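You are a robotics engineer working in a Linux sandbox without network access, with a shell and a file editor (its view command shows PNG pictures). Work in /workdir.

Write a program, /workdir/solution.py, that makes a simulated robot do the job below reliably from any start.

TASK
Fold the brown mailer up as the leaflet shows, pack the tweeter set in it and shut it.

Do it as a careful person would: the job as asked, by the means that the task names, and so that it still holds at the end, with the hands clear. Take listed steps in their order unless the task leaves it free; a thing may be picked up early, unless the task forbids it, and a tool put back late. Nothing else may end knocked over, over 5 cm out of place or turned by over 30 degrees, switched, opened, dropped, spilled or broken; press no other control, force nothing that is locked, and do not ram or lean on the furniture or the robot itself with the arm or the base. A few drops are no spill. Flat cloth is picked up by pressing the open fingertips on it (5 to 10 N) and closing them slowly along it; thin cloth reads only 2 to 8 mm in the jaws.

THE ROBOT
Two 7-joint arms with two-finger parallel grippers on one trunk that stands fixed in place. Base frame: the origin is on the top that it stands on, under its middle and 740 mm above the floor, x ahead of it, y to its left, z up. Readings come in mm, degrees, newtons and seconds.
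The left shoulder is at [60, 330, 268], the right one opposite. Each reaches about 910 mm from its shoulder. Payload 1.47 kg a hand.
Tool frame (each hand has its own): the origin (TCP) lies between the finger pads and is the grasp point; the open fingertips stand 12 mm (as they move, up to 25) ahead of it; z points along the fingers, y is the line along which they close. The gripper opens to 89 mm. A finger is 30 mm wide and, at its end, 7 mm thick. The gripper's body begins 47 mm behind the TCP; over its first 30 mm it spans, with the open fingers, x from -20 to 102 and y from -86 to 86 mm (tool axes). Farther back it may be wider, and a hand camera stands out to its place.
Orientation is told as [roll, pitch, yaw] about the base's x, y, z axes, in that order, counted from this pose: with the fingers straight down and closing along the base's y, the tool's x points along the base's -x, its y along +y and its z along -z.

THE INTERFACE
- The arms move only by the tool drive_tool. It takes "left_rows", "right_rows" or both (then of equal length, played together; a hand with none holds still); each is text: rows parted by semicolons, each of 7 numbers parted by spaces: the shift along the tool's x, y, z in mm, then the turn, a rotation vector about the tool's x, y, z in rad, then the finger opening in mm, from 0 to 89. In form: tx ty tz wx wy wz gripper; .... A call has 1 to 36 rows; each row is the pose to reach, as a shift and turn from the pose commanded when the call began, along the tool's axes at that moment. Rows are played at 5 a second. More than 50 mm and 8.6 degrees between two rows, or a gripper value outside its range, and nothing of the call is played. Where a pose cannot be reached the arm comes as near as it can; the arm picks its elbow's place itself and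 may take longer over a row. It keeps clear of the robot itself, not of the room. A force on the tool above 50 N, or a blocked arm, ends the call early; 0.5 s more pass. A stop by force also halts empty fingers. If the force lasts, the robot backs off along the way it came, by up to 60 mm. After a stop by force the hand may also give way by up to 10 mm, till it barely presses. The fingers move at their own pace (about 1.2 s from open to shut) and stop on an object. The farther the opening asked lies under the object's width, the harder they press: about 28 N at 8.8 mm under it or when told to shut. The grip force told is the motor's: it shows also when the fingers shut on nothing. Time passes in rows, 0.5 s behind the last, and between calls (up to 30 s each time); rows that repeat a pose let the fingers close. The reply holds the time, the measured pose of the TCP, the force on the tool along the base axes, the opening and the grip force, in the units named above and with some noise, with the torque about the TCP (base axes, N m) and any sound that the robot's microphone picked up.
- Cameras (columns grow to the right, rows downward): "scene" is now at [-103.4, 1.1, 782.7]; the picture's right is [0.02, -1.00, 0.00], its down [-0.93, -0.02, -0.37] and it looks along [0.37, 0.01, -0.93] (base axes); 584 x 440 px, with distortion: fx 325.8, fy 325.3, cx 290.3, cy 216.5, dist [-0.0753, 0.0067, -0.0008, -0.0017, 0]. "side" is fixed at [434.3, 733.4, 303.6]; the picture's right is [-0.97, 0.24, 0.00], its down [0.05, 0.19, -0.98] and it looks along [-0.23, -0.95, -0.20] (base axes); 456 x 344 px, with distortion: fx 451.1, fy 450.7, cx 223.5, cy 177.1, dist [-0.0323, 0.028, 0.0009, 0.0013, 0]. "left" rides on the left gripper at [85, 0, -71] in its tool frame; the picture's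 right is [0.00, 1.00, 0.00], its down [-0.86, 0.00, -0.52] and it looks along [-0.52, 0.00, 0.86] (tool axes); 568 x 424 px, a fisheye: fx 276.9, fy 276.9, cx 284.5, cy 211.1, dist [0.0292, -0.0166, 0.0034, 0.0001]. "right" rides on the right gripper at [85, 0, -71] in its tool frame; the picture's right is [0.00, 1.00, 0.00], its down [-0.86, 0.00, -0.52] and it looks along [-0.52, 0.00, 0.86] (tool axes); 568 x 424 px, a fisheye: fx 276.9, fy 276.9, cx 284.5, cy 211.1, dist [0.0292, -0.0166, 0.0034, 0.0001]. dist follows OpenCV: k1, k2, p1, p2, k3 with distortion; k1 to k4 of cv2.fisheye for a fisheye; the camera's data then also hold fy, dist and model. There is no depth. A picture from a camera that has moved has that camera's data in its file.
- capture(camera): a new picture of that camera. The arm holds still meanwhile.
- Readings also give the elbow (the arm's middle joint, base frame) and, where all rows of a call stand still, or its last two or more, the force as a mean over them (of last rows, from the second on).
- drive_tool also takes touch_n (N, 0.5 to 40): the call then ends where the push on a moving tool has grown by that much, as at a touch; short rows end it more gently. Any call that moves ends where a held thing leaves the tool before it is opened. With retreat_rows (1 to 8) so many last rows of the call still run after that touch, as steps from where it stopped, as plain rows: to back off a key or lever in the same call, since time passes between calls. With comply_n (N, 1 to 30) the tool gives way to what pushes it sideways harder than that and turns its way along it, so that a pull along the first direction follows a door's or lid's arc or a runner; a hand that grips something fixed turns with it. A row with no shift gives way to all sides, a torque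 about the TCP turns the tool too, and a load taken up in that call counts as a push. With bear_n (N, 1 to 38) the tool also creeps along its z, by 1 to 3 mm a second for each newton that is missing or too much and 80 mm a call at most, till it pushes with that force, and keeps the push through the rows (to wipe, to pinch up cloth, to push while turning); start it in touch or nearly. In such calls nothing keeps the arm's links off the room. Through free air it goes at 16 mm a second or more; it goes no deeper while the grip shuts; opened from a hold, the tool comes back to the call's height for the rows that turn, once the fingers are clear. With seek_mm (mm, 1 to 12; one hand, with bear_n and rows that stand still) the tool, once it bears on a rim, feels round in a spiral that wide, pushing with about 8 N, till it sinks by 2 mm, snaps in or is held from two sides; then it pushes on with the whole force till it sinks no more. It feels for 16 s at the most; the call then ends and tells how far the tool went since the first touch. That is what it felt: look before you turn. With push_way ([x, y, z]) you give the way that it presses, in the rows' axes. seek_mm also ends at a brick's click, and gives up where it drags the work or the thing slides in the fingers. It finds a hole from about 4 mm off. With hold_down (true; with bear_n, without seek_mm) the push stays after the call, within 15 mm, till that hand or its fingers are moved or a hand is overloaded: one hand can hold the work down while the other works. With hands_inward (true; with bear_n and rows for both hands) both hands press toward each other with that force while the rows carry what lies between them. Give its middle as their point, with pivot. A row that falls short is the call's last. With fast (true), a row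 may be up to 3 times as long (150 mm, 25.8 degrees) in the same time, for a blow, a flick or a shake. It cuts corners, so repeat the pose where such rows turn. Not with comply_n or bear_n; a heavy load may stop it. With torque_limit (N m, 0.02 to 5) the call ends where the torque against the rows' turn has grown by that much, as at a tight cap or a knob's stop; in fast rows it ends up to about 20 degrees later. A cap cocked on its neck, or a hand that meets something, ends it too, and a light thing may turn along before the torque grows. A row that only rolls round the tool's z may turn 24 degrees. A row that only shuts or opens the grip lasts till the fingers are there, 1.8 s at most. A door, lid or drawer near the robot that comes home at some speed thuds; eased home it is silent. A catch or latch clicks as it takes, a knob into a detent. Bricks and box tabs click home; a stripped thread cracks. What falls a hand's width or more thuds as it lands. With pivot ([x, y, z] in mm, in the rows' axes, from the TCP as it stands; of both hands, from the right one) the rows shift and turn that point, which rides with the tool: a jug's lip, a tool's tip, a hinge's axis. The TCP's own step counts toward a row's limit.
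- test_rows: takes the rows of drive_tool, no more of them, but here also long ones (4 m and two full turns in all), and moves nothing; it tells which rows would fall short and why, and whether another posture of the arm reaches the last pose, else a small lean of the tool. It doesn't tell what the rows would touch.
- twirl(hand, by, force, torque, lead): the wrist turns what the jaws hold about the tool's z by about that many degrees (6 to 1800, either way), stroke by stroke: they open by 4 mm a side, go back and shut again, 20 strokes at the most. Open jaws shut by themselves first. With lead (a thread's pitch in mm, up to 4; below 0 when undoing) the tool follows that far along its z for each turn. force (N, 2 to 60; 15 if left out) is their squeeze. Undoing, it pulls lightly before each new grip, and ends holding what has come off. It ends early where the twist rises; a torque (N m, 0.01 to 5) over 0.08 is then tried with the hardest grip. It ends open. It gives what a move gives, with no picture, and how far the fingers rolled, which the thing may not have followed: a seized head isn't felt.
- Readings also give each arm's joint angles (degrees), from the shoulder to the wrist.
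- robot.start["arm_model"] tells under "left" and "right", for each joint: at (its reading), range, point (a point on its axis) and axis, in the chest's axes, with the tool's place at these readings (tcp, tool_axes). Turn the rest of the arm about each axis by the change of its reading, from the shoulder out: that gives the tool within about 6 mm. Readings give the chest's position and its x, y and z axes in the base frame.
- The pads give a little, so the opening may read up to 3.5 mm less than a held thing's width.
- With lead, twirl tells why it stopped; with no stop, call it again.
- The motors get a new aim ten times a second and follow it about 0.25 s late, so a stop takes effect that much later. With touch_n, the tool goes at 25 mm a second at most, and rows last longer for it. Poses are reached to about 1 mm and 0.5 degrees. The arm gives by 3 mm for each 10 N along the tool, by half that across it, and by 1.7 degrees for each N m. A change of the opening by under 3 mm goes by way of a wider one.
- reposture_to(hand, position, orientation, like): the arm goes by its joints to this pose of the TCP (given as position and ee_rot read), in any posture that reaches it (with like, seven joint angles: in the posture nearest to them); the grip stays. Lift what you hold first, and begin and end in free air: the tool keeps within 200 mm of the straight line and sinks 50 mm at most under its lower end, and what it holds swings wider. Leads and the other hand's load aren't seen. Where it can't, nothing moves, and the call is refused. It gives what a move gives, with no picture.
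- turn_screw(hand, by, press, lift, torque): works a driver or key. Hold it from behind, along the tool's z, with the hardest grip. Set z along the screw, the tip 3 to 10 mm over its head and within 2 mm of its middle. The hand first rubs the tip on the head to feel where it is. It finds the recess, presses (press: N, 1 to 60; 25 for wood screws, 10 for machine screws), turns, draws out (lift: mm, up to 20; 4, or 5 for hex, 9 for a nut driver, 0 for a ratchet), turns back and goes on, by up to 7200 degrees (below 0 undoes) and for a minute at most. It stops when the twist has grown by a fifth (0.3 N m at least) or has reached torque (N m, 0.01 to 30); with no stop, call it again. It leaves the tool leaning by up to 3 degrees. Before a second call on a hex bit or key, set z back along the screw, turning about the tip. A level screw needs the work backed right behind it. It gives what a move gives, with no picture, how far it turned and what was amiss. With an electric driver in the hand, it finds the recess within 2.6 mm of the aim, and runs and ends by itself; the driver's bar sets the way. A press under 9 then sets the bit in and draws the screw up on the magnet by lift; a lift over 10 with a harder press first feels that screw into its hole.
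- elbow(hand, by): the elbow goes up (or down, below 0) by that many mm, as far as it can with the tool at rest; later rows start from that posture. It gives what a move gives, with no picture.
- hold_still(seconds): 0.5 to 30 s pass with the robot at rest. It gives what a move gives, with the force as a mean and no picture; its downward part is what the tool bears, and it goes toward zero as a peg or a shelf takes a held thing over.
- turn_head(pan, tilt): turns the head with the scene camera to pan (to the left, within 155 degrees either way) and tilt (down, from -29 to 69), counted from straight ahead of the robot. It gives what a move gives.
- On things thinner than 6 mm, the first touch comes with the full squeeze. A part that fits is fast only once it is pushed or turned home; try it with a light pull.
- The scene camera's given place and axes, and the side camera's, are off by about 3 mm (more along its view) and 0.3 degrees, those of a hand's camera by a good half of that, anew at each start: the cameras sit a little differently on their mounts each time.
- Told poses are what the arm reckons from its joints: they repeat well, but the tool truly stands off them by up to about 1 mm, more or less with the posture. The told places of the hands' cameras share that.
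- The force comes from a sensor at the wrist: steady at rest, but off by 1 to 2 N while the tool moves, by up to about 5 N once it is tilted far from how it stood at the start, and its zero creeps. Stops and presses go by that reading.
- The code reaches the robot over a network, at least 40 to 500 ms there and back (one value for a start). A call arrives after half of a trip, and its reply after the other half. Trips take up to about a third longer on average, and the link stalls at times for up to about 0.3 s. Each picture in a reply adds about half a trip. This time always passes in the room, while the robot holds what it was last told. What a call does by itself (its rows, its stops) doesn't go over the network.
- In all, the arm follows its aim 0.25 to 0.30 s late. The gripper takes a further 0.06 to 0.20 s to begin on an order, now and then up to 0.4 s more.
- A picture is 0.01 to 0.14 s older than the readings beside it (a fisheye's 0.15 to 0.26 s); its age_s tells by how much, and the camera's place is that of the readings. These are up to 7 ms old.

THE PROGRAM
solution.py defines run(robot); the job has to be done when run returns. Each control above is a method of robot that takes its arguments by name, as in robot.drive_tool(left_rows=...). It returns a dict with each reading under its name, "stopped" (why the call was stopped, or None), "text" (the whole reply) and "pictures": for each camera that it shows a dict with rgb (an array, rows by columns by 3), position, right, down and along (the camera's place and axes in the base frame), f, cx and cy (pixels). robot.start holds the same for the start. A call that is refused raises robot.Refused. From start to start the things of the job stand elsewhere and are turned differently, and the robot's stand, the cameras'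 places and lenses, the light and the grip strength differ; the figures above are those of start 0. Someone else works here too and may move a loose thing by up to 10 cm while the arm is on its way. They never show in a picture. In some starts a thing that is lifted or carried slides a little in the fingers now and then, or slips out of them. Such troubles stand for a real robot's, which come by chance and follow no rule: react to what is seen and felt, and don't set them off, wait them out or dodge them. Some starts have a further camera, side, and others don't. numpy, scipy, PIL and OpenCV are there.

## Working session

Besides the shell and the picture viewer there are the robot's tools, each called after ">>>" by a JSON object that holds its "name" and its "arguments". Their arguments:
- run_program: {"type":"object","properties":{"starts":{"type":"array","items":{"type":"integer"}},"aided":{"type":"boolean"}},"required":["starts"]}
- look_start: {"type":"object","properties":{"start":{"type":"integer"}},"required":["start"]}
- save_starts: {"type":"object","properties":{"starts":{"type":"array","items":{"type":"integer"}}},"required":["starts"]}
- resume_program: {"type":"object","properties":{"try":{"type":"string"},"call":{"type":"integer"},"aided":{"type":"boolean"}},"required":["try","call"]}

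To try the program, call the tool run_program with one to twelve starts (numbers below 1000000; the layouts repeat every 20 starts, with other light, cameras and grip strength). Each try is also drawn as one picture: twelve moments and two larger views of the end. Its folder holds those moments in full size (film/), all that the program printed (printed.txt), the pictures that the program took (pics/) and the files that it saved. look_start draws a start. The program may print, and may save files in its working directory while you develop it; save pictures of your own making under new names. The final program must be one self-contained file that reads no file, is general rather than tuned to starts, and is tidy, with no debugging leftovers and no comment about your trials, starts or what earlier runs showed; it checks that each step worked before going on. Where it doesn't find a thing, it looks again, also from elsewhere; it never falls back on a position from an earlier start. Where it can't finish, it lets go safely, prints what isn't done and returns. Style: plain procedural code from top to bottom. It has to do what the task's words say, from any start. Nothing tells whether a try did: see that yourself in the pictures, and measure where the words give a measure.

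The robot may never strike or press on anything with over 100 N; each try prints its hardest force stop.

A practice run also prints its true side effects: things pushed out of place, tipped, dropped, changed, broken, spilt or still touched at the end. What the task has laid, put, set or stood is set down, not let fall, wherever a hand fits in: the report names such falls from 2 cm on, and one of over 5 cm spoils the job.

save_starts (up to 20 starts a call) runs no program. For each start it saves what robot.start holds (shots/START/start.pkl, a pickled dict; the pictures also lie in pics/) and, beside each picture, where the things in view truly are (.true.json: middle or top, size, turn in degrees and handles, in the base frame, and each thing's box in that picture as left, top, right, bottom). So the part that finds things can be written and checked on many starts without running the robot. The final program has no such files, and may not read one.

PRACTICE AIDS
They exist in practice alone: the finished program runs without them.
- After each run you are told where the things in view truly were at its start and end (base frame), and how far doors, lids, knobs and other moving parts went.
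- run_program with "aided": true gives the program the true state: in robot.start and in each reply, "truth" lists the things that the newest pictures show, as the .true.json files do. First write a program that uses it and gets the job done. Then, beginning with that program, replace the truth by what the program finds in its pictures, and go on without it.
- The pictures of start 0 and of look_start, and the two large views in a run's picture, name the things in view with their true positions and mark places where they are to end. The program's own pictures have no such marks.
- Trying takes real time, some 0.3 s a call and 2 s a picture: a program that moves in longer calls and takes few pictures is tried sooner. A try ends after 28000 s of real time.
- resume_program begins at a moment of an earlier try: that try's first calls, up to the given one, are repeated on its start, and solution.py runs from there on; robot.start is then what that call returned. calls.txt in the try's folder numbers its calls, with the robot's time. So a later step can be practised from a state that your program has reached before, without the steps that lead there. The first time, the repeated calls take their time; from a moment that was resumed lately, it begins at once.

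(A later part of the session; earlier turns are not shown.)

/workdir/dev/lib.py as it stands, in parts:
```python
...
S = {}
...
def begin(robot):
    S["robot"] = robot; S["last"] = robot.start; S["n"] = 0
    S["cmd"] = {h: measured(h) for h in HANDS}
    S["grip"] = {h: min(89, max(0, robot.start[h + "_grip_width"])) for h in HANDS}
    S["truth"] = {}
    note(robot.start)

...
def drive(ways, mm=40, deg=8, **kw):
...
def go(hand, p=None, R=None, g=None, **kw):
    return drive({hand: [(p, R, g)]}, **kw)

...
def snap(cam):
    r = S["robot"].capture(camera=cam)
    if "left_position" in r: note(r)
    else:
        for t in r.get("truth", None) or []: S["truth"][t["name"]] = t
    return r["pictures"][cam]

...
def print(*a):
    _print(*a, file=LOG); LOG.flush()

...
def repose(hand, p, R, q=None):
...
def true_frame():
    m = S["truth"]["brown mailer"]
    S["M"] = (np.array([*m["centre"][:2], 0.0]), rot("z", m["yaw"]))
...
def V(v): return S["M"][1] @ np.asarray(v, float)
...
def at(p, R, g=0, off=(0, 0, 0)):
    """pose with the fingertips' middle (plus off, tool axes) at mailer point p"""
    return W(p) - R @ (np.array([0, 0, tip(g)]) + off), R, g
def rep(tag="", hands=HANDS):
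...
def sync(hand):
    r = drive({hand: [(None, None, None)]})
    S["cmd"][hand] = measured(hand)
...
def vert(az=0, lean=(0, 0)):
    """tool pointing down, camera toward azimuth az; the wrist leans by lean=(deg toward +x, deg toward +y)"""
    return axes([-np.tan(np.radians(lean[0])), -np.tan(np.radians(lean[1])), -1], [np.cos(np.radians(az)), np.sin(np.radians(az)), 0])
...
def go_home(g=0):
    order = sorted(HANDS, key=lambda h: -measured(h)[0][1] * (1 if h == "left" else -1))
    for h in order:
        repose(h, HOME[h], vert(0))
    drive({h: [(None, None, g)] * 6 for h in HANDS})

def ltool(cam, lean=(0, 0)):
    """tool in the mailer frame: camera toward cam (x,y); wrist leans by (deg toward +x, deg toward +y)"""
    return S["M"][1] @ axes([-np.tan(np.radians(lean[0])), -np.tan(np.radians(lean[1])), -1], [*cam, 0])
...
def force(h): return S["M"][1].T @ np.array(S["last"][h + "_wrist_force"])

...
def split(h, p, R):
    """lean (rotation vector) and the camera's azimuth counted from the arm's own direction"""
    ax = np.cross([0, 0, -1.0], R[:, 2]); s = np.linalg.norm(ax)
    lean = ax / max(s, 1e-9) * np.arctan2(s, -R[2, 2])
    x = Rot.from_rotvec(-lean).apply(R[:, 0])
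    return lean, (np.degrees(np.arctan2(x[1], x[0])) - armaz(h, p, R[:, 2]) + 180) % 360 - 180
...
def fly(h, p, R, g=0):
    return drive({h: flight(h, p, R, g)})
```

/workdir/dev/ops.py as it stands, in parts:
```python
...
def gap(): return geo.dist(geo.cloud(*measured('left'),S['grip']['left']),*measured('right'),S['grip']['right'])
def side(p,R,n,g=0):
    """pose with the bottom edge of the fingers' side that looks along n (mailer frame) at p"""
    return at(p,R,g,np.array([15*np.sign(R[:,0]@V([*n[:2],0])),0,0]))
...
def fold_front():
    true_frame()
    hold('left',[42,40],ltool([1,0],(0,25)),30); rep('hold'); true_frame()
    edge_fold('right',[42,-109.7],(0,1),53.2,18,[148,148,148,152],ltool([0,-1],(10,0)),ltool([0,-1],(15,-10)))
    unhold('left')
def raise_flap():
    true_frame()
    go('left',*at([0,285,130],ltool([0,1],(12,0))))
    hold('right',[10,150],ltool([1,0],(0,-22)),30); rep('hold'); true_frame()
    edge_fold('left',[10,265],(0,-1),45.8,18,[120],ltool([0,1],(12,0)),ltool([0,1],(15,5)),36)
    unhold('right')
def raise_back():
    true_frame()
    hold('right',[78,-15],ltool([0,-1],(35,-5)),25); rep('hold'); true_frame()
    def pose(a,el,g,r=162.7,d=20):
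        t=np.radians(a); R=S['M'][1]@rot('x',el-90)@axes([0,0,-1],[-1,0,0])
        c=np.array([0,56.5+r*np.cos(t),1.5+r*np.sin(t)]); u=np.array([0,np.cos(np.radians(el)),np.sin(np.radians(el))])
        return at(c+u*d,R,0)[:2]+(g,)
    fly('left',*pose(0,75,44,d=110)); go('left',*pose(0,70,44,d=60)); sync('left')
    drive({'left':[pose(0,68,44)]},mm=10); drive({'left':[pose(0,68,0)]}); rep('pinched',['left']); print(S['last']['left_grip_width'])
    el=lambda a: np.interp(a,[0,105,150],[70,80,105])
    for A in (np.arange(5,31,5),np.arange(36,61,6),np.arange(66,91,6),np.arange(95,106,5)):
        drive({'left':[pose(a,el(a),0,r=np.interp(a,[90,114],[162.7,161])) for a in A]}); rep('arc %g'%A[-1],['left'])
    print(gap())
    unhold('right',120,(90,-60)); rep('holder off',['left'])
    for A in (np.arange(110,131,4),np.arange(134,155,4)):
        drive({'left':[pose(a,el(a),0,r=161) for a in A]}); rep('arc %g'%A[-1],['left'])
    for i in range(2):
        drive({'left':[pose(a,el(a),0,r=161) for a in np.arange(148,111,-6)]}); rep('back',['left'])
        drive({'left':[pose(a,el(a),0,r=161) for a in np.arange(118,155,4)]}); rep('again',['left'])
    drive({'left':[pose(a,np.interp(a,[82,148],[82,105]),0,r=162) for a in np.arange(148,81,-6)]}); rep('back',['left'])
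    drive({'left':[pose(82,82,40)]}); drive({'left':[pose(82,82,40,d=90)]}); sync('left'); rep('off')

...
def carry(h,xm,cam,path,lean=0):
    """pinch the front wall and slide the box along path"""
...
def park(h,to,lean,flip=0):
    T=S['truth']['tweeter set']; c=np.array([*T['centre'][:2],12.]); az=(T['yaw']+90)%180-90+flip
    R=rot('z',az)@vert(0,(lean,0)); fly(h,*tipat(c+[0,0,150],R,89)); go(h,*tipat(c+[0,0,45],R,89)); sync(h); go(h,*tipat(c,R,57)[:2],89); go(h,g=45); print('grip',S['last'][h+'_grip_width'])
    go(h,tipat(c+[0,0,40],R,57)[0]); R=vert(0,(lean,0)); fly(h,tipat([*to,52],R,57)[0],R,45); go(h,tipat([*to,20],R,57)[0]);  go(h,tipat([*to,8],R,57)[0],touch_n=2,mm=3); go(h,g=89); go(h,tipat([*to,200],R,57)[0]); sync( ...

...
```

```bash
cd /workdir; dev/lg . 300
```

```text
 open R tip=[92.7 0.1 65.6] F=[0.2 1.1 1.7] | M=[229, 49, 2.0] -91 FW=80.9 BW=77 lfe=-11.7 rfe=87.6 rbe=87.1 ro=81.8 rt=66.3 ri=10.9 LID=8
 roll (83, 104, 60, 10) g=21.1 R tip=[93.3 0.7 58.8] F=[0.4 -0.1 5. ] | M=[229, 49, 2.0] -91 FW=80.9 BW=76.9 lfe=-11.7 rfe=87.4 rbe=88.9 ro=80.6 rt=76.6 ri=14.9
 roll (83, 103, 54, 10) g=21.1 gf=3.1 R tip=[90.1 1. 57.3] F=[0.8 -3.2 13.8] | M=[230, 49, 2.0] -91 FW=80.9 BW=77.5 lfe=-11.7 rfe=89.4 rbe=101.1 ro=86.9 rt=75.6 ri=13.1 LID=8
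 roll (83, 102, 50, 10) g=22.4 gf=6.0 R tip=[88.5 1.1 55.5] F=[0.2 -5.3 18.2] | M=[230, 49, 2.0] -91 FW=81.3 BW=78.9 lfe=-11.7 rfe=98.7 rbe=110.4 ro=91.6 rt=74.3 ri=14.7 LID=8
 !! off right [1.1 4.6 9.6] []
 roll (83, 102, 46, 10) g=24.0 gf=8.7 R tip=[87.4 1. 54.2] F=[0.7 -6.7 23.9] | M=[230, 49, 2.0] -91 FW=81.1 BW=79.8 lfe=-11.7 rfe=113.4 rbe=114.2 ro=93.4 rt=73.9 ri=15.9 LID=8
 !! off right [1.4 4.9 13.2] []
 roll (83, 102, 42, 8) g=23.5 gf=8.1 R tip=[87.1 1.3 54. ] F=[3. -8.2 31. ] | M=[230, 49, 2.0] -91 FW=81 BW=80.4 lfe=-11.7 rfe=123.1 rbe=115.7 ro=94 rt=73.6 ri=17.3 LID=8
 stopped: stopped in row 3 (right hand): the force on the tool passed its limit at 52 N (the reading
 roll (83, 102, 36, 6) g=19.1 R tip=[86.2 1.2 56.5] F=[2.2 -1. 7.6] | M=[230, 49, 2.0] -91 FW=80.9 BW=79.8 lfe=-11.7 rfe=106.7 rbe=107.6 ro=92.7 rt=74.8 ri=11.5 LID=7.9
 !! off right [1.3 5.8 16.7] []
 opened R tip=[87. 1.2 58.5] F=[1.5 0. 0.8] | M=[230, 49, 2.0] -91 FW=80.8 BW=79.3 lfe=-11.7 rfe=102.9 rbe=101.8 ro=92.2 rt=69.6 ri=11.3 LID=7.9
 !! off right [0.7 7.1 12.3] []
 off R tip=[85.7 0.6 144.1] F=[0.5 0.1 -1.2] | M=[230, 49, 2.0] -91 FW=80.8 BW=76.8 lfe=-11.7 rt=41.2 ri=5.7 LID=7.9 TF=-6.2
234 407.1 s capture
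21:32
```

```bash
cd /workdir; ls runs/033_start7/film runs/033_start7/pics; python3 -c "
from PIL import Image
import glob
for f in sorted(glob.glob('runs/033_start7/film/*'))[-2:]: print(f,Image.open(f).size)
print(Image.open('runs/033_start7/film.png').size)"; ls shots/7/pics
```

```text
runs/033_start7/film:
00_391s.png
01_391s.png
02_391s.png
03_391s.png
04_391s.png
05_391s.png
06_407s.png
07_407s.png
08_407s.png
09_407s.png
10_407s.png
11_407s.png

runs/033_start7/pics:
284_right.json
284_right.png
runs/033_start7/film/10_407s.png (640, 400)
runs/033_start7/film/11_407s.png (640, 400)
(1280, 1000)
000_left.json
000_left.png
000_left.true.json
000_right.json
000_right.png
000_right.true.json
000_scene.json
000_scene.png
000_scene.true.json
000_side.json
000_side.png
000_side.true.json
```

View /workdir/runs/033_start7/film.png

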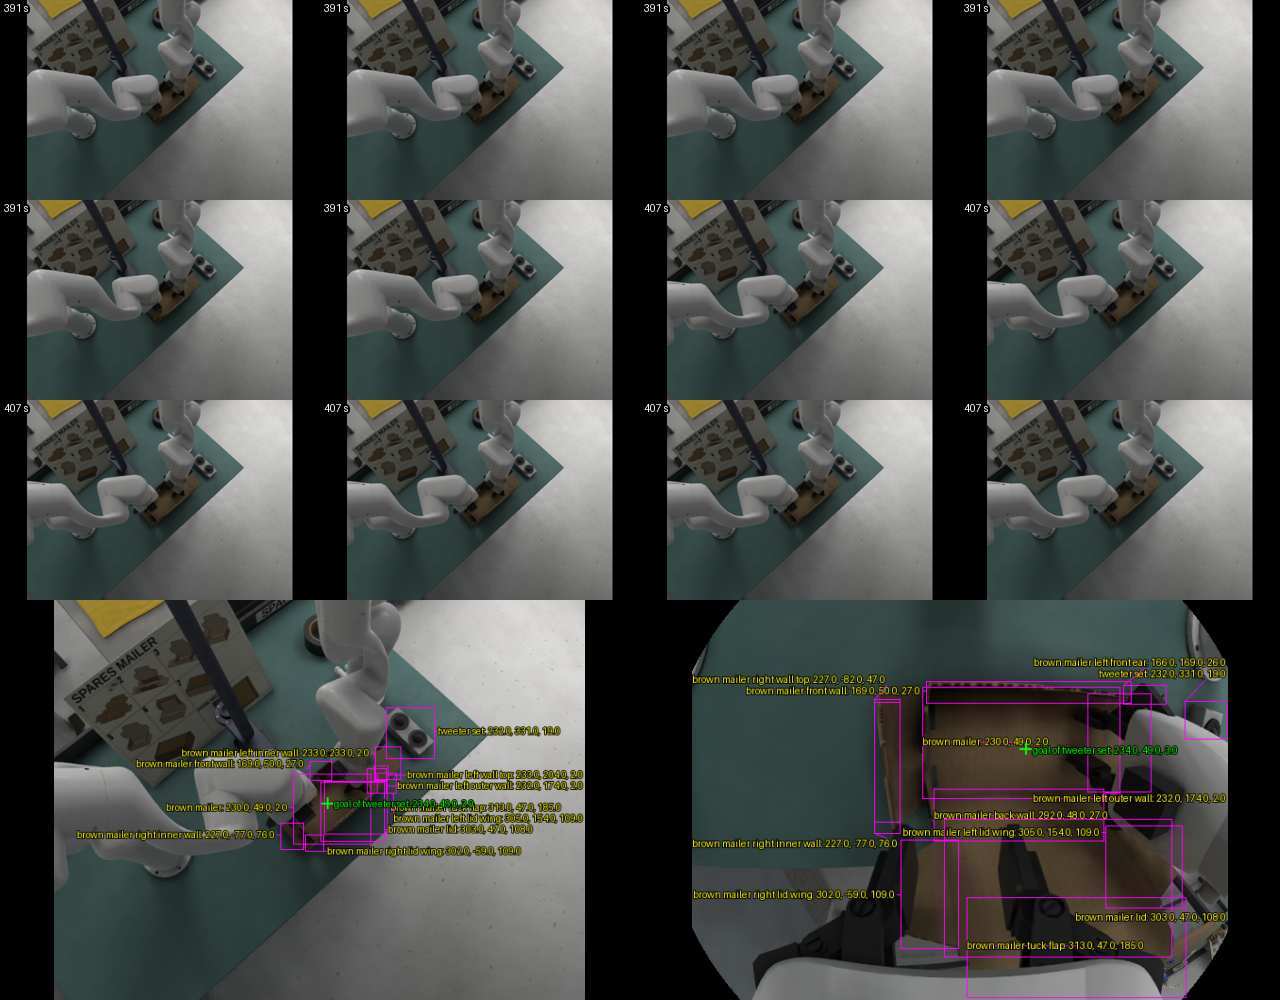

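```bash
cd /workdir; cat > solution.py <<'EOF'
import sys; sys.path.insert(0,'/workdir/dev')
from ops import *
from lib import print
def straddle(s,xi,xo,z,lean=0):
    g=(xo-xi)/np.cos(np.radians(lean)); R=ltool([0,-1],(lean*s,0))
    return at([s*(xi+xo)/2,0,z-g/2*np.sin(np.radians(lean))],R,g)
def run(robot):
    begin(robot); true_frame(); h='right'; s=1
    S['grip'][h]=0
    drive({h:[straddle(s,69,69+g,60,g/3) for g in range(5,51,5)]}); rep('open',[h])
    for q in ((75,116,60,16),(82,112,59,16),(86,108,57,16),(86,108,53,16),(86,108,49,16),(86,107,45,14),(86,106,41,12),(86,105,36,9),(85,104,28,5),(85,102,20,2),(87,102,14,0),(91,101,14,0),(92,98,14,0),(95,95,14,0),(95,95,9,0)):
        r=drive({h:[straddle(s,*q)]*2},mm=5); rep('roll %s g=%.1f gf=%.1f'%(q,r[h+'_grip_width'],r[h+'_gripper_force']),[h])
        x=[l for l in r['text'].split('\n') if 'sound' in l or 'click' in l]
        if x: print(x, [k for k in r if 'sound' in k])
        if r['stopped'] or force(h)[2]>30: break
    snap('right'); snap('side')
    drive({h:[(None,None,40)]}); rep('opened',[h])
    go(h,S['cmd'][h][0]+[0,0,90]); rep('off',[h])
    snap('right')
EOF
```

```text
(no output)
```

>>> {"name": "resume_program", "arguments": {"try": "031_start7", "call": 224, "aided": true}}

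```text
start 7: the program ran to its end; ended at 403 s after 11 calls; force stops 0; side effects: pk mailer is still touched; picture: runs/034_start7/film.png
truly, at the start (base frame, mm): brown mailer middle [246.0, -151.0, 2.0], turned 79.0 degrees; tweeter set middle [205.0, 242.0, 19.0], turned 65.0 degrees; brown mailer inside top [242.0, -150.0, 3.0], turned 79.0 degrees; brown mailer right inner wall middle [280.0, 30.0, 2.0], turned to 0.0 degrees (shut 90.0, open 0.0); brown mailer left front ear middle [305.0, -283.0, 2.0], turned to -0.0 degrees (shut 90.0, open 0.0); brown mailer right wall top middle [275.0, 1.0, 2.0], turned to 0.0 degrees (shut 90.0, open 0.0); brown mailer right front ear middle [349.0, -48.0, 2.0], turned to -0.0 degrees (shut 90.0, open 0.0); brown mailer right outer wall middle [269.0, -28.0, 2.0], turned to -0.0 degrees (shut 90.0, open 0.0); brown mailer front wall middle [328.0, -166.0, 2.0], turned to 0.0 degrees (shut 90.0, open 0.0); brown mailer left wall top middle [218.0, -303.0, 2.0], turned to 0.0 degrees (shut 90.0, open 0.0); brown mailer left outer wall middle [224.0, -274.0, 2.0], turned to -0.0 degrees (shut 90.0, open 0.0); brown mailer left inner wall middle [213.0, -332.0, 2.0], turned to 0.0 degrees (shut 90.0, open 0.0); brown mailer right back ear middle [188.0, -18.0, 2.0], turned to 0.0 degrees (shut 90.0, open 0.0); brown mailer left back ear middle [144.0, -254.0, 2.0], turned to 0.0 degrees (shut 90.0, open 0.0); brown mailer right lid wing middle [103.0, -16.0, 2.0], turned to 0.0 degrees (shut 90.0, open 0.0); brown mailer back wall middle [165.0, -136.0, 2.0], turned to -0.0 degrees (shut 90.0, open 0.0)
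truly, at the end (base frame, mm): brown mailer middle [230.0, 49.0, 2.0], turned -91.0 degrees; tweeter set middle [232.0, 331.0, 19.0], turned 180.0 degrees; brown mailer inside top [234.0, 49.0, 3.0], turned -91.0 degrees; brown mailer left outer wall middle [232.0, 174.0, 2.0], turned to 0.3 degrees (shut 90.0, open 0.0); brown mailer left front ear middle [166.0, 169.0, 26.0], turned to -11.7 degrees (shut 90.0, open 0.0); brown mailer front wall middle [169.0, 50.0, 27.0], turned to 80.9 degrees (shut 90.0, open 0.0); brown mailer right lid wing middle [301.0, -59.0, 109.0], turned to 0.3 degrees (shut 90.0, open 0.0); brown mailer left back ear middle [295.0, 167.0, 26.0], turned to -1.0 degrees (shut 90.0, open 0.0); brown mailer right inner wall middle [227.0, -75.0, 72.0], turned to 21.5 degrees (shut 90.0, open 0.0); brown mailer left wall top middle [233.0, 203.0, 2.0], turned to 0.8 degrees (shut 90.0, open 0.0); brown mailer back wall middle [292.0, 47.0, 27.0], turned to 76.8 degrees (shut 90.0, open 0.0); brown mailer left inner wall middle [233.0, 233.0, 2.0], turned to 0.2 degrees (shut 90.0, open 0.0); brown mailer left lid wing middle [305.0, 153.0, 109.0], turned to 0.3 degrees (shut 90.0, open 0.0); brown mailer tuck flap middle [313.0, 47.0, 185.0], turned to -6.2 degrees (shut 90.0, open 0.0); brown mailer lid middle [303.0, 47.0, 108.0], turned to 8.0 degrees (shut 90.0, open 0.0); brown mailer right back ear middle [266.0, -50.0, 32.0], turned to 83.7 degrees (shut 90.0, open 0.0)
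truly, parts that move: brown mailer right inner wall turns from 90 (shut) to 0 (open) degrees: 0 at the start, 0 to 41.2 on the way, 21.5 at the end; brown mailer left front ear turns from 90 (shut) to 0 (open) degrees: -0 at the start, -11.7 to -0 on the way, -11.7 at the end; brown mailer right wall top turns from 90 (shut) to 0 (open) degrees: 0 at the start, 0 to 75.6 on the way, 41.7 at the end; brown mailer right front ear turns from 90 (shut) to 0 (open) degrees: -0 at the start, -0 to 111 on the way, 88.7 at the end; brown mailer right outer wall turns from 90 (shut) to 0 (open) degrees: -0 at the start, -0 to 93.2 on the way, 86.3 at the end; brown mailer front wall turns from 90 (shut) to 0 (open) degrees: 0 at the start, 0 to 80.9 on the way, 80.9 at the end; brown mailer left wall top turns from 90 (shut) to 0 (open) degrees: 0 at the start, 0 to 0.8 on the way, 0.8 at the end; brown mailer left outer wall turns from 90 (shut) to 0 (open) degrees: -0 at the start, -0 to 0.3 on the way, 0.3 at the end
```

```bash
cd /workdir; dev/lg . 300
```

```text
 open R tip=[93.4 0.5 53. ] F=[-0. 0.4 2. ] | M=[229, 49, 2.0] -91 FW=80.9 BW=77.3 lfe=-11.7 rfe=88.6 rbe=92.2 ro=85.8 rt=74 ri=14.9
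 roll (75, 116, 60, 16) g=42.9 R tip=[94. 0.8 54.5] F=[-1.1 0.5 2.3] | M=[229, 49, 2.0] -91 FW=80.9 BW=77.5 lfe=-11.7 rfe=88 rbe=87.5 ro=83.1 rt=74.9 ri=16.6
 roll (82, 112, 59, 16) g=31.7 R tip=[95. 1.3 55.4] F=[-1.3 -0.1 3.5] | M=[229, 49, 2.0] -91 FW=80.9 BW=77.5 lfe=-11.7 rfe=87.7 rbe=87.2 ro=81.9 rt=75.6 ri=16.8
 roll (86, 108, 57, 16) g=24.4 gf=3.5 R tip=[94.9 1.3 55.8] F=[-0. 0.4 5.5] | M=[230, 49, 2.0] -91 FW=80.9 BW=77.7 lfe=-11.7 rfe=87.6 rbe=87.2 ro=81.8 rt=75.6 ri=18.2
 roll (86, 108, 53, 16) g=24.4 gf=3.5 R tip=[94.4 1.7 53.6] F=[-0.4 -1.8 9.9] | M=[230, 49, 2.0] -91 FW=80.9 BW=77.9 lfe=-11.7 rfe=87.8 rbe=88.1 ro=82.5 rt=73.9 ri=25.2
 stopped: stopped in row 2 (right hand): the held thing left the tool; the commanded pose is now the
 roll (86, 108, 49, 16) g=24.0 R tip=[93.4 1.4 51.7] F=[0.6 -0.3 2.2] | M=[230, 49, 2.0] -91 FW=80.9 BW=78.1 lfe=-11.7 rfe=88 rbe=88.2 ro=83.5 rt=66.9 ri=41.2
 opened R tip=[94. 1.6 52. ] F=[1. 0.2 0.8] | M=[230, 49, 2.0] -91 FW=80.9 BW=77.8 lfe=-11.7 rfe=88.7 rbe=88.5 ro=86.3 rt=64.8 ri=31.9
 off R tip=[95.6 1.1 140.9] F=[0.2 0. -0.9] | M=[230, 49, 2.0] -91 FW=80.9 BW=76.8 lfe=-11.7 rt=41.7 ri=21.5 LID=8 TF=-6.2
235 403.4 s capture
21:35
```

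```bash
cd /workdir; grep -h -E "^ ?(top|back|off|arc 1[2-5]|again)" runs/024_start7/log.txt runs/025_start7/log.txt runs/020_start7/log.txt | sed -E 's/\.0,/,/g; s/ +/ /g; s/\[ /[/g; s/ tilt0//; s/M=[^F]*//; s/ [a-zA-Z]+=-?[01](\.[0-9])?( |$)/ /g; s/ [a-zA-Z]+=-?[01](\.[0-9])?( |$)/ /g' | cut -c1-170; grep -l "FW=1[5-9]" runs/*/log.txt runs/*/printed.txt
```

```text
 top R tip=[42.5 -38. 25.5] F=[-2. -12.1 9.1] | FW=143.9 lfe=-18.5 rfe=-18.5 | 
 back R tip=[43. -98.2 36.7] F=[0.1 -0.2 0. ] | FW=73.7 lfe=-6.4 rfe=-6.4 | 
 top R tip=[42.6 -36.8 25.8] F=[-2.4 -8.8 8.5] | FW=144.6 lfe=-21.4 rfe=-21.4 | 
 back R tip=[43.5 -98.5 36.5] F=[-0.1 -0.3 -0.5] | FW=78.2 lfe=-7.4 rfe=-7.4 | 
 top R tip=[42.3 -37. 25.1] F=[-2.1 -10.8 8.5] | FW=145.3 lfe=-23 rfe=-23 | 
 back R tip=[42.9 -98.4 36.7] F=[-0.2 0. -0.4] | FW=81 lfe=-8.4 rfe=-8.4 | 
 top R tip=[42.1 -35.9 23.9] F=[-2.5 -11.2 10.7] | FW=147.6 lfe=-29.2 rfe=-29.2 | 
 back R tip=[42.4 -97.2 36.6] F=[0.1 -0.1 -0.6] | FW=83.6 lfe=-11.9 rfe=-11.9 | 
 off R tip=[42.4 -107. 127.3] F=[0.1 -0.3 -0.8] | FW=83.6 lfe=-11.9 rfe=-11.9 | 
 top L tip=[9.1 218.2 31.8] F=[0.8 4.8 0.6] | FW=83.6 TF=119.8 | 
 back L tip=[9.7 265.5 24.1] F=[-0.1 0.1 0.1] | FW=83.6 TF=60.4 | 
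 off L tip=[10.3 275.8 113.9] F=[-0.3 0.2 -0.4] | FW=83.6 TF=60.4 | 
 arc 130 L tip=[0. -48.8 147.7] F=[-0.8 0.1 2.6] | FW=83.1 BW=123.3 lfe=-11.8 rfe=-11.8 LID=8 TF=-37.5 | 
 arc 154 L tip=[-0.2 -92.9 92.9] F=[0. 0.9 2.7] | FW=82.9 BW=138.3 lfe=-11.8 rfe=-11.8 rbe=-3.7 LID=21.6 TF=-54.2 | 
 back L tip=[0.4 -0.7 171.9] F=[0.6 0.4 1.4] | FW=82.7 BW=104.9 lfe=-11.8 rfe=-11.8 LID=9.1 TF=-30.1 | 
 again L tip=[-0.3 -92.7 92.9] F=[-0.7 1.1 2.7] | FW=82.7 BW=138 lfe=-11.8 rfe=-11.8 rbe=-3.5 LID=21.8 TF=-54.7 | 
 back L tip=[0.6 -0.6 172. ] F=[0. 0.8 0.7] | FW=82.6 BW=104.6 lfe=-11.8 rfe=-11.8 LID=9.4 TF=-29.9 | 
 again L tip=[-0.5 -92.5 93.1] F=[-0.6 1.3 2.4] | FW=82.5 BW=138 lfe=-11.8 rfe=-11.8 rbe=-3.4 LID=21.8 TF=-54.3 | 
 back L tip=[-0. 82.7 180.6] F=[-0.1 0.2 -0.5] | FW=82.4 BW=76.2 rfe=-11.8 LID=7.7 | 
 off L tip=[0.3 92. 251.8] F=[-0.1 0.1 -0.2] R tip=[168.5 -74.7 116.8] F=[-0. -0.5 -0.7] | FW=82.4 BW=76.1 rfe=-11.8 LID=7.7 | 
 off L tip=[25.1 -67.4 157.9] F=[-0.6 -0.1 -0.4] R tip=[402.1 150. 256.1] F=[0.3 0.1 -0.7] | FW=83.7 BW=73 lfe=-11.8 rfe=-11.8 LID=7.6 | 
runs/007_start4/log.txt
runs/010_start17/log.txt
```

```bash
cd /workdir; grep -h -B1 -A4 "FW=1[5-9]" runs/007_start4/log.txt runs/010_start17/log.txt | sed -E 's/\.0,/,/g; s/ +/ /g; s/\[ /[/g; s/ tilt0//; s/M=[^F]*//; s/ [a-zA-Z]+=-?[01](\.[0-9])?( |$)/ /g; s/ [a-zA-Z]+=-?[01](\.[0-9])?( |$)/ /g' | cut -c1-200 | head -40; echo; grep -h -E "ear|push|left" runs/029_start7/log.txt runs/030_start7/log.txt | sed -E 's/\.0,/,/g; s/ +/ /g; s/\[ /[/g; s/ tilt0//; s/M=[^F]*//; s/ [a-zA-Z]+=-?[01](\.[0-9])?( |$)/ /g; s/ [a-zA-Z]+=-?[01](\.[0-9])?( |$)/ /g' | cut -c1-170
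```

```text
 a=10 L tip=[73. -106.7 -7.2] F=[1.9 0.5 -3.5] | FW=12.3 | 
 a=15 L tip=[73.2 -106. -2.6] F=[2.7 -0.5 -3.9] | FW=15.8 | 
 a=20 L tip=[72.9 -105. 0.6] F=[2.8 -0.2 -4. ] | FW=19.7 | 
 a=30 L tip=[73.3 -101.8 8.1] F=[3.1 -1.1 -4.6] | FW=27.3 | 
 a=20 L tip=[72.7 -104.9 1.7] F=[1. 0.6 -1.6] | FW=22.2 | 
 a=15 L tip=[73.1 -106. -1.8] F=[0.5 -0. -0.4] | FW=18.4 | 
 a=10 L tip=[73.4 -106.2 -6.2] F=[2. 0.6 -0.2] | FW=14.1 | 
 a=5 L tip=[73.4 -106.7 -9.7] F=[1.4 0.8 1. ] | FW=11.3 | 
 L tip=[73.1 -107.2 -13.3] F=[1.5 0.9 0.9] | FW=11.3 | 
 a=15 L tip=[73.2 -106. -2.4] F=[1.5 1. -1.6] | FW=17.5 | 
 a=30 L tip=[73.4 -101.9 8.4] F=[3.1 -0.9 -4.4] | FW=28.1 | 
 a=45 L tip=[73.7 -96. 17.8] F=[3.8 -1.6 -4.7] | FW=41.7 lw=0.5 | 
 a=60 L tip=[74. -86.9 25.1] F=[3.7 -2. -4.3] | FW=57 | 
 a=45 L tip=[72.8 -95.7 19.6] F=[2. -1.7 0.1] | FW=45.8 | 
--
 !! off right [6.1 -3.1 0.2] [] []
arc 24 [-47.3 -102.1 17.3] [-5.7 -13.2 -1.2] [5.7 7.3 29. ] FW=18.3
 !! off right [6.2 -2.6 2.4] [] []
arc 40 [-46.8 -95.9 29.5] [-5.8 -12.4 2.2] [5.3 7.5 28.9] FW=32.6
back [-45. -125.3 34.8] [-0.1 0.2 -0.5] [5. 7.3 28.7] FW=10.5
low [-44.6 -125.4 9. ] [0.1 0.3 -0.5] [4.9 7. 28.5] FW=10.5
--
 !! off right [2.8 1.4 6.7] [] []
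a=165 [-43.2 -19.1 20.5] [-3.1 -2.4 16.2] [3. 4.8 29.1] FW=150.6 lfe=-41.5 rfe=-41.5
a=80 [-44.9 -65.3 42.3] [-0.5 -0.1 -0.3] [2.8 4.5 28.8] FW=86.4 lfe=-21 rfe=-21
 !! off right [2. 1.5 8.3] [] []
 !! off right [1.9 1.5 7.8] [] []
a=175 [-43.2 -16.6 14.4] [-5.3 -1. 21.1] [2.9 4.2 28.6] FW=160.5 lfe=-76.6 rfe=-76.6
a=80 [-45.4 -65.3 41.8] [-0. 0.1 0.2] [2.6 4.2 28.6] FW=91.8 lfe=-38.5 rfe=-38.5

 ear 168 R tip=[63.3 34.1 12.6] F=[0.2 -1.2 -0.5] | FW=83.6 BW=66.5 lfe=-11.8 rfe=-11.8 rbe=163.9 LID=7.3 | 
 ear back R tip=[121.3 26.5 12.8] F=[0.2 0.3 -0.7] | FW=83.6 BW=66.5 lfe=-11.8 rfe=-11.8 rbe=84.1 | 
 ear 158 R tip=[69.3 -28.3 12.4] F=[0.2 1. -0.3] | FW=80.5 BW=66.5 lfe=-11.8 rfe=155.3 rbe=84 | 
 ear back R tip=[121.2 -30.3 12.4] F=[0.3 0.4 -0.7] | FW=80.1 BW=66.5 lfe=-11.8 rfe=81.4 rbe=84 | 
 FW push -64 R tip=[60. -78.9 36.6] F=[0.6 -1. -0.4] | FW=85.7 BW=66.5 lfe=-11.8 rfe=81.2 rbe=84 LID=7.3 | 
 FW push -60 R tip=[60.2 -76.1 36.9] F=[0.7 -3.2 -0.1] | FW=88.1 BW=66.5 lfe=-11.8 rfe=81.2 rbe=84 LID=7.3 | 
 FW push -56 R tip=[60.4 -73.1 37.1] F=[0.7 -5.1 0.8] | FW=89.2 BW=66.5 lfe=-11.8 rfe=81.2 rbe=84 LID=7.3 | 
 FW left R tip=[60.7 -95. 102. ] F=[0.1 0.2 -0.7] | FW=83.8 BW=66.5 lfe=-11.8 rfe=81.2 rbe=84 LID=7.3 | 
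 BW push 70 R tip=[59.9 85.7 160.3] F=[0.3 3.9 -0.8] | FW=81.2 BW=73.6 lfe=-11.8 rfe=81.2 rbe=84 LID=18.3 TF=5.6 | 
 BW push 50 R tip=[61.7 68.6 160.2] F=[3.4 8.7 -0.5] | FW=78.5 BW=71.1 lfe=-11.8 rfe=81.2 rbe=84 LID=28.3 TF=5.6 | 
 BW push 30 R tip=[60.7 50.2 161.1] F=[2.2 11. -0.2] | FW=75.2 BW=68.9 lfe=-11.8 rfe=81.2 rbe=84 lo=2.3 LID=36.2 TF=-3 | 
 BW left R tip=[120. 144.8 214.8] F=[0.3 -0. -0.7] | FW=75.2 BW=72.2 lfe=-11.8 rfe=81.1 rbe=83.9 LID=14.8 TF=-3 | 
 push 6.8 R tip=[223.5 -0.5 0.8] F=[7.3 1.3 2.4] | FW=75.2 BW=72.1 lfe=-11.8 rbe=83.9 LID=14.8 | 
 push -0.1 R tip=[223.6 -0.5 0.8] F=[0.5 0.1 -0.7] | FW=75.2 BW=72.1 lfe=-11.7 rbe=83.9 LID=14.8 | 
 push (100, 86, 1) R tip=[107.2 0.5 85.1] F=[0.3 0.2 -0.6] | FW=75.2 BW=72.1 lfe=-11.7 rfe=81.1 rbe=83.9 | 
 push (72, 76) R tip=[79.6 1.1 75. ] F=[0.4 0.3 -0.8] | FW=75.2 BW=72.1 lfe=-11.7 rfe=81.1 rbe=83.9 LID=14.8 | 
 push (62, 58) R tip=[69.8 1. 57. ] F=[0.6 0.5 -0.6] | FW=75.2 BW=72.1 lfe=-11.7 rfe=81.1 rbe=83.9 LID=14.8 | 
 ear 168 R tip=[63.4 33.6 13.1] F=[0.1 -1. -0.6] | FW=83.6 BW=66.6 lfe=-11.8 rfe=-11.8 rbe=162.7 LID=7.3 | 
 ear back R tip=[121.6 26.3 12.4] F=[0. 0. -0.8] | FW=83.6 BW=66.6 lfe=-11.8 rfe=-11.8 rbe=83.7 | 
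 ear 158 R tip=[69.5 -29.1 13.3] F=[0.9 0.8 -0.3] | FW=79.5 BW=66.6 lfe=-11.8 rfe=156.4 rbe=83.7 | 
 ear back R tip=[121.3 -31.4 12.7] F=[0.3 0.1 -0.8] | FW=79.1 BW=66.6 lfe=-11.8 rfe=81.7 rbe=83.7 | 
 FW push -59 R tip=[60.5 -75.1 36.8] F=[-0.4 -4. 0.5] | FW=88.8 BW=66.6 lfe=-11.8 rfe=81.5 rbe=83.7 LID=7.3 | 
 FW left R tip=[59.6 -94.3 101.1] F=[-0.1 0.3 -0.3] | FW=83.8 BW=66.6 lfe=-11.8 rfe=81.5 rbe=83.7 LID=7.3 | 
 BW push 70 R tip=[60. 84.4 159.8] F=[0.2 0.3 -0.7] | FW=83.8 BW=81.6 lfe=-11.8 rfe=81.5 rbe=83.6 LID=7.3 | 
 BW push 50 R tip=[60. 65.4 159.5] F=[0.6 2.1 0.1] | FW=83.8 BW=84.4 lfe=-11.8 rfe=81.5 rbe=83.6 LID=12.8 | 
 BW push 35 R tip=[60.9 52. 159.3] F=[3. 6.7 -0.6] | FW=83.3 BW=83.4 lfe=-11.8 rfe=81.5 rbe=83.6 LID=19.6 TF=-13 | 
 BW left R tip=[119.8 144. 214.8] F=[0.5 -0. -0.4] | FW=83.3 BW=76.8 lfe=-11.8 rfe=81.5 rbe=83.6 LID=8.1 TF=-6.2 | 
 push 9.5 R tip=[223.3 -0.6 1.2] F=[9.6 3.1 2.3] | FW=83.2 BW=76.8 lfe=-11.8 rfe=81.5 rbe=83.6 | 
 push 5.4 R tip=[223. -0.5 0.6] F=[5.6 1.6 0.6] | FW=83.2 BW=76.7 lfe=-11.7 rfe=81.5 rbe=83.6 ri=-1.2 | 
 push (100, 86, 1) R tip=[106.6 -0.5 85.3] F=[0.6 0.3 -0.6] | FW=83.2 BW=76.7 lfe=-11.7 rfe=81.5 rbe=83.6 rt=7.3 | 
 push (72, 76) R tip=[78.5 0.1 75.3] F=[0.4 0.2 -0.6] | FW=83.2 BW=76.7 lfe=-11.7 rfe=81.5 rbe=83.6 rt=7.3 LID=8 | 
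 push (62, 58) R tip=[69.1 0.1 57.2] F=[0.4 0.3 -0.7] | FW=83.2 BW=76.7 lfe=-11.7 rfe=81.5 rbe=83.6 rt=7.3 LID=8 | 
```

```bash
cd /workdir; for r in 024 025 026 027 028 029 030; do echo "--- $r"; sed -n '5,$p' runs/${r}_start7/solution.py; wc -l < runs/${r}_start7/calls.txt; done; echo; sed -n '1,$p' runs/014_start7/solution.py; cat shots/7/pics/000_side.json
```

```text
--- 024
    begin(robot); true_frame()
    go_home()
    park('left',(230,330),22,-180)
    go_home()
    fold_front()
    raise_back()
    go('left',S['cmd']['left'][0]+[40,0,30])
    go('right',S['cmd']['right'][0]+[0,0,120])
    repose('right',[380,-400,280],vert(0))
    fly('left',np.array([260,-190,290.]),vert(0),40)
    carry('left',25,1,[(280,-130,0),(290,-60,-30),(280,0,-60),(230,2,-90)])
    go('left',S['cmd']['left'][0]+[0,0,120])
    go_home()
    rep('end')
    base_hold('left',1)
    ear('right',1,1)
    ear('right',1,-1)
115
--- 025
    begin(robot); true_frame()
    raise_back()
    go('left',S['cmd']['left'][0]+[40,0,30])
    go('right',S['cmd']['right'][0]+[0,0,120])
    repose('right',[380,-400,280],vert(0))
    fly('left',np.array([260,-190,290.]),vert(0),40)
    carry('left',25,1,[(280,-130,0),(290,-60,-30),(280,0,-60),(230,2,-90)])
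    go('left',S['cmd']['left'][0]+[0,0,120])
    go_home()
    rep('end')
    base_hold('left',1)
    ear('right',1,1)
    ear('right',1,-1)
166
--- 026
    begin(robot); true_frame()
    base_hold('left',1)
    ear('right',1,1)
    ear('right',1,-1)
    chain_lift('right',1)
169
--- 027
    begin(robot); true_frame()
    base_hold('left',1,30)
    ear('right',1,1,(160.,166.)); true_frame()
    ear('right',1,-1,(165.,175.)); true_frame()
    chain_lift('right',1)
209
--- 028
    begin(robot); true_frame()
    carry('right',25,1,[(230,50,-90)])
    go('right',S['cmd']['right'][0]+[30,-150,70])
    repose('right',[330,-150,280],vert(170))
    base_hold('left',1,25)
    ear('right',1,1,(168.,)); true_frame()
    ear('right',1,-1,(165.,)); true_frame()
    chain_lift('right',1)
    roll('right',1)
211
--- 029
    begin(robot); true_frame()
    base_hold('left',1,28)
    ear('right',1,1,(168.,)); true_frame()
    ear('right',1,-1,(158.,)); true_frame()
    right_walls('right',1); true_frame()
    chain_lift('right',1)
    roll('right',1)
233
--- 030
    begin(robot); true_frame()
    base_hold('left',1,28)
    ear('right',1,1,(168.,)); true_frame()
    ear('right',1,-1,(158.,)); true_frame()
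    right_walls('right',1); true_frame()
    chain_lift('right',1)
    roll('right',1)
235

import sys; sys.path.insert(0,'/workdir/dev')
from lib import *
from lib import print
import geo
def gap(): return geo.dist(geo.cloud(*measured('left'),S['grip']['left']),*measured('right'),S['grip']['right'])
def clamp(points,target,leans,g=0):
    """points: {hand:(x,y)} on the edge; normal: outward"""
    true_frame(); ways={}; RR={}; PP={}
    for h,(p,n,cam) in points.items():
        n=np.array([*n,0.]); along=np.array([*cam,0.])
        z=np.array([0,0,-1.])-np.tan(np.radians(leans[h][0]))*along+np.tan(np.radians(leans[h][1]))*n
        R=V(np.eye(3))@axes(z,along); RR[h]=R
        C=[np.array([sx*15,sy*7,0]) for sx in(-1,1) for sy in(-1,1)]
        off=min(C,key=lambda c:(R@c)[2]*100+(R@c)@V(n)) if abs(leans[h][0])>1 else np.array([0,-7*np.sign(R[:,1]@V(n)),0])
        PP[h]=lambda d,zz,p=p,n=n,R=R,off=off: at(np.array([*p,zz])+n*d,R,0,off)
    drive({h:[PP[h](8,80),PP[h](8,8)] for h in points})
    for h in points: sync(h)
    zz={}
    for h in points:
        r=go(h,*PP[h](8,-3),touch_n=2,mm=1)
        zz[h]=(S['cmd'][h][0]-PP[h](8,0)[0])[2]+0.8 if r['stopped'] else -1.5
        go(h,*PP[h](8,zz[h]))
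    print(zz); rep('down')
    r=drive({h:[PP[h](-5,zz[h])] for h in points},touch_n=2,mm=0.7); rep('clamp')
    r=drive({h:[(None,None,None)]*3 for h in points}); rep('clamped')
    c=S['M'][0]; y0=np.degrees(np.arctan2(S['M'][1][1,0],S['M'][1][0,0])); turn=(target[2]-y0+180)%360-180; shift=np.r_[target[:2],0]-c
    p0=dict(S['cmd'])
    for U in (np.linspace(0,.5,11)[1:],np.linspace(.5,1,11)[1:]):
        drive({h:[(c+shift*u+rot('z',turn*u)@(p0[h][0]-c),rot('z',turn*u)@p0[h][1],0) for u in U] for h in points}); true_frame(); rep('moved')
    drive({h:[(S['cmd'][h][0]+V([*points[h][1],0])*8,None,None),(S['cmd'][h][0]+V([*points[h][1],0])*8+[0,0,100],None,None)] for h in points})
    for h in points: sync(h)
    rep('left it')
def run(robot):
    begin(robot); true_frame(); go_home()
    R=vert(0)
    drive({'left':[([300,100,200],R,0)],'right':[([300,-100,200],R,0)]})
    go('right',[300,60,200],mm=10); print('gap',gap(),measured('right')[0],measured('left')[0]); print(S['last']['text'][:300]); sync('right')
    drive({h:[(HOME[h],R,0)] for h in HANDS})
    clamp({'left':((147.5,-76),(1,0),(0,-1)),'right':((-147.5,-76),(-1,0),(0,-1))},(262,-112,45),{'left':(0,3),'right':(25,3)})
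    drive({h:[(HOME[h],R,0)] for h in HANDS})
    clamp({'left':((45,265),(0,1),(1,0)),'right':((45,-109.7),(0,-1),(1,0))},(215,-140,0),{'left':(8,3),'right':(8,3)})
{"position": [915.7, 868.9, 516.3], "right": [-0.7941, 0.6078, 0.0], "down": [0.2063, 0.2695, -0.9407], "along": [-0.5717, -0.747, -0.3394], "f": 451.1, "cx": 223.5, "cy": 177.1, "fy": 450.7, "dist": [-0.0323, 0.028, 0.0009, 0.0013, 0], "model": "radial", "age_s": 0.037}
```

```bash
cd /workdir; python3 - <<'EOF'
s=open('dev/ops.py').read()
s=s.replace("53.2,18,[148,148,148,152]","53.2,18,[150,158,162,163]")
a=s.index("    for A in (np.arange(110,131,4),np.arange(134,155,4)):"); b=s.index("    drive({'left':[pose(a,np.interp(a,[82,148]")
s=s[:a]+'''    for A in (np.arange(110,131,4),np.arange(134,151,4)):
        drive({'left':[pose(a,el(a),0,r=161) for a in A]}); rep('arc %g'%A[-1],['left'])
    R=ltool([0,-1],(35,0))
    def on(a,up=0):
        t=np.radians(a); return side([65,56.5+43*np.cos(t)+1.5*np.sin(t),1.5+43*np.sin(t)-1.5*np.cos(t)+4+up],R,(0,-1))
    p,_,_=on(130,70); drive({'right':[(p+V([90,0,20]),R,0),(p,R,0),on(130,5)]}); sync('right'); rep('over',['right']); print(gap())
    for top in (155,160,164,166):
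        drive({'right':[on(a) for a in (135,145,top,top)]}); rep('press %d'%top,['right'])
        drive({'right':[on(a) for a in (145,135)]})
    drive({'right':[on(130,5),(p,R,0),(p+V([100,-90,20]),R,0)]}); sync('right'); rep('away',['right'])
'''+s[b:]
s=s.replace("pose(a,np.interp(a,[82,148],[82,105]),0,r=162) for a in np.arange(148,81,-6)]","pose(a,np.interp(a,[82,148],[82,105]),0,r=162) for a in np.arange(148,93,-6)]").replace("pose(82,82,40)]}); drive({'left':[pose(82,82,40,d=90)]","pose(94,86,40)]}); drive({'left':[pose(94,86,40,d=90)]")
open('dev/ops.py','w').write(s)
EOF
cat > solution.py <<'EOF'
import sys; sys.path.insert(0,'/workdir/dev')
from ops import *
from lib import print
def run(robot):
    begin(robot); true_frame()
    go_home()
    park('left',(230,330),22,-180)
    go_home()
    fold_front()
    raise_flap()
    raise_back()
    go('left',S['cmd']['left'][0]+[40,0,30])
    go('right',S['cmd']['right'][0]+[0,0,120])
    repose('right',[380,-400,280],vert(0))
    fly('left',np.array([260,-190,290.]),vert(0),40)
    carry('left',25,1,[(280,-130,0),(290,-60,-30),(280,0,-60),(230,50,-90)])
    go('left',S['cmd']['left'][0]+[0,0,120])
    go_home()
    rep('end')
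EOF
grep -n "raise_flap" runs/024_start7/solution.py; grep -n "^ *\(hold\|top\)" runs/024_start7/log.txt | cut -c1-80; head -3 runs/024_start7/calls.txt; sed -n 34,40p runs/024_start7/calls.txt
```

```text
6: hold  L tip=[42.2 39.6  1.9] F=[-4.7  9.1 29.7] R tip=[ 78.5 -90.5 235.7] F=[
12: top  R tip=[ 42.5 -38.   25.5] F=[ -2.  -12.1   9.1] | M=[218.0, -143.0, 2.0
14: top  R tip=[ 42.6 -36.8  25.8] F=[-2.4 -8.8  8.5] | M=[218.0, -143.0, 2.0] 1
16: top  R tip=[ 42.3 -37.   25.1] F=[ -2.1 -10.8   8.5] | M=[218.0, -143.0, 2.0
18: top  R tip=[ 42.1 -35.9  23.9] F=[ -2.5 -11.2  10.7] | M=[218.0, -143.0, 2.0
21: hold  L tip=[  0.9 285.2 131.4] F=[-0.1  0.2  0. ] R tip=[ 10.4 150.1   3.3]
27: top  L tip=[  9.1 218.2  31.8] F=[0.8 4.8 0.6] | M=[218.0, -143.0, 2.0] 2 ti
30: hold  L tip=[ 14.9 275.6 113.9] F=[-0.1  0.2 -0.4] R tip=[ 79.1 -14.9   4.8]
1 4.3 s reposture_to
2 8.4 s reposture_to
3 11.4 s drive_tool
34 73.3 s drive_tool
35 74.1 s drive_tool
36 74.9 s drive_tool
37 76.3 s reposture_to
38 77.5 s reposture_to
39 79.3 s drive_tool
40 83.1 s drive_tool
```

>>> {"name": "resume_program", "arguments": {"try": "014_start7", "call": 36, "aided": true}}

```text
start 7: the program crashed; ended at 235 s after 91 calls; force stops 0; side effects: pk mailer flap is still touched; picture: runs/035_start7/film.png
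truly, at the start (base frame, mm): brown mailer middle [246.0, -151.0, 2.0], turned 79.0 degrees; tweeter set middle [205.0, 242.0, 19.0], turned 65.0 degrees; brown mailer inside top [242.0, -150.0, 3.0], turned 79.0 degrees; brown mailer right inner wall middle [280.0, 30.0, 2.0], turned to 0.0 degrees (shut 90.0, open 0.0); brown mailer left front ear middle [305.0, -283.0, 2.0], turned to -0.0 degrees (shut 90.0, open 0.0); brown mailer right wall top middle [275.0, 1.0, 2.0], turned to 0.0 degrees (shut 90.0, open 0.0); brown mailer right front ear middle [349.0, -48.0, 2.0], turned to -0.0 degrees (shut 90.0, open 0.0); brown mailer right outer wall middle [269.0, -28.0, 2.0], turned to -0.0 degrees (shut 90.0, open 0.0); brown mailer front wall middle [328.0, -166.0, 2.0], turned to 0.0 degrees (shut 90.0, open 0.0); brown mailer left wall top middle [218.0, -303.0, 2.0], turned to 0.0 degrees (shut 90.0, open 0.0); brown mailer left outer wall middle [224.0, -274.0, 2.0], turned to -0.0 degrees (shut 90.0, open 0.0); brown mailer left inner wall middle [213.0, -332.0, 2.0], turned to 0.0 degrees (shut 90.0, open 0.0); brown mailer right back ear middle [188.0, -18.0, 2.0], turned to 0.0 degrees (shut 90.0, open 0.0); brown mailer left back ear middle [144.0, -254.0, 2.0], turned to 0.0 degrees (shut 90.0, open 0.0); brown mailer right lid wing middle [103.0, -16.0, 2.0], turned to 0.0 degrees (shut 90.0, open 0.0); brown mailer back wall middle [165.0, -136.0, 2.0], turned to -0.0 degrees (shut 90.0, open 0.0)
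truly, at the end (base frame, mm): brown mailer middle [221.0, -144.0, 2.0], turned 1.0 degrees; tweeter set middle [232.0, 331.0, 19.0], turned 179.0 degrees; brown mailer inside top [220.0, -140.0, 3.0], turned 1.0 degrees; brown mailer tuck flap middle [223.0, -232.0, 108.0], turned to -48.1 degrees (shut 90.0, open 0.0); brown mailer lid middle [221.0, -177.0, 61.0], turned to 14.8 degrees (shut 90.0, open 0.0); brown mailer right lid wing middle [328.0, -175.0, 62.0], turned to 0.4 degrees (shut 90.0, open 0.0); brown mailer right back ear middle [339.0, -102.0, 20.0], turned to -5.9 degrees (shut 90.0, open 0.0); brown mailer front wall middle [222.0, -201.0, 28.0], turned to 88.5 degrees (shut 90.0, open 0.0); brown mailer back wall middle [220.0, -108.0, 19.0], turned to 138.7 degrees (shut 90.0, open 0.0); brown mailer right outer wall middle [346.0, -141.0, 2.0], turned to 0.0 degrees (shut 90.0, open 0.0); brown mailer left lid wing middle [115.0, -180.0, 62.0], turned to 0.3 degrees (shut 90.0, open 0.0); brown mailer right wall top middle [375.0, -140.0, 2.0], turned to -0.0 degrees (shut 90.0, open 0.0); brown mailer right front ear middle [337.0, -213.0, 26.0], turned to -35.5 degrees (shut 90.0, open 0.0); brown mailer left front ear middle [107.0, -218.0, 26.0], turned to -35.5 degrees (shut 90.0, open 0.0); brown mailer right inner wall middle [405.0, -140.0, 2.0], turned to -0.0 degrees (shut 90.0, open 0.0); brown mailer left outer wall middle [96.0, -147.0, 2.0], turned to 0.0 degrees (shut 90.0, open 0.0)
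truly, parts that move: brown mailer right inner wall turns from 90 (shut) to 0 (open) degrees: 0 at the start, 0 to 0 on the way, -0 at the end; brown mailer left front ear turns from 90 (shut) to 0 (open) degrees: -0 at the start, -73 to 0.3 on the way, -35.5 at the end; brown mailer right wall top turns from 90 (shut) to 0 (open) degrees: 0 at the start, 0 to 0 on the way, -0 at the end; brown mailer right front ear turns from 90 (shut) to 0 (open) degrees: -0 at the start, -73 to -0 on the way, -35.5 at the end; brown mailer right outer wall turns from 90 (shut) to 0 (open) degrees: -0 at the start, -0 to 0.5 on the way, 0 at the end; brown mailer front wall turns from 90 (shut) to 0 (open) degrees: 0 at the start, -0.4 to 159.5 on the way, 88.5 at the end; brown mailer left wall top turns from 90 (shut) to 0 (open) degrees: 0 at the start, 0 to 1.2 on the way, 1.1 at the end; brown mailer left outer wall turns from 90 (shut) to 0 (open) degrees: -0 at the start, -0 to 0.1 on the way, 0 at the end
short
```

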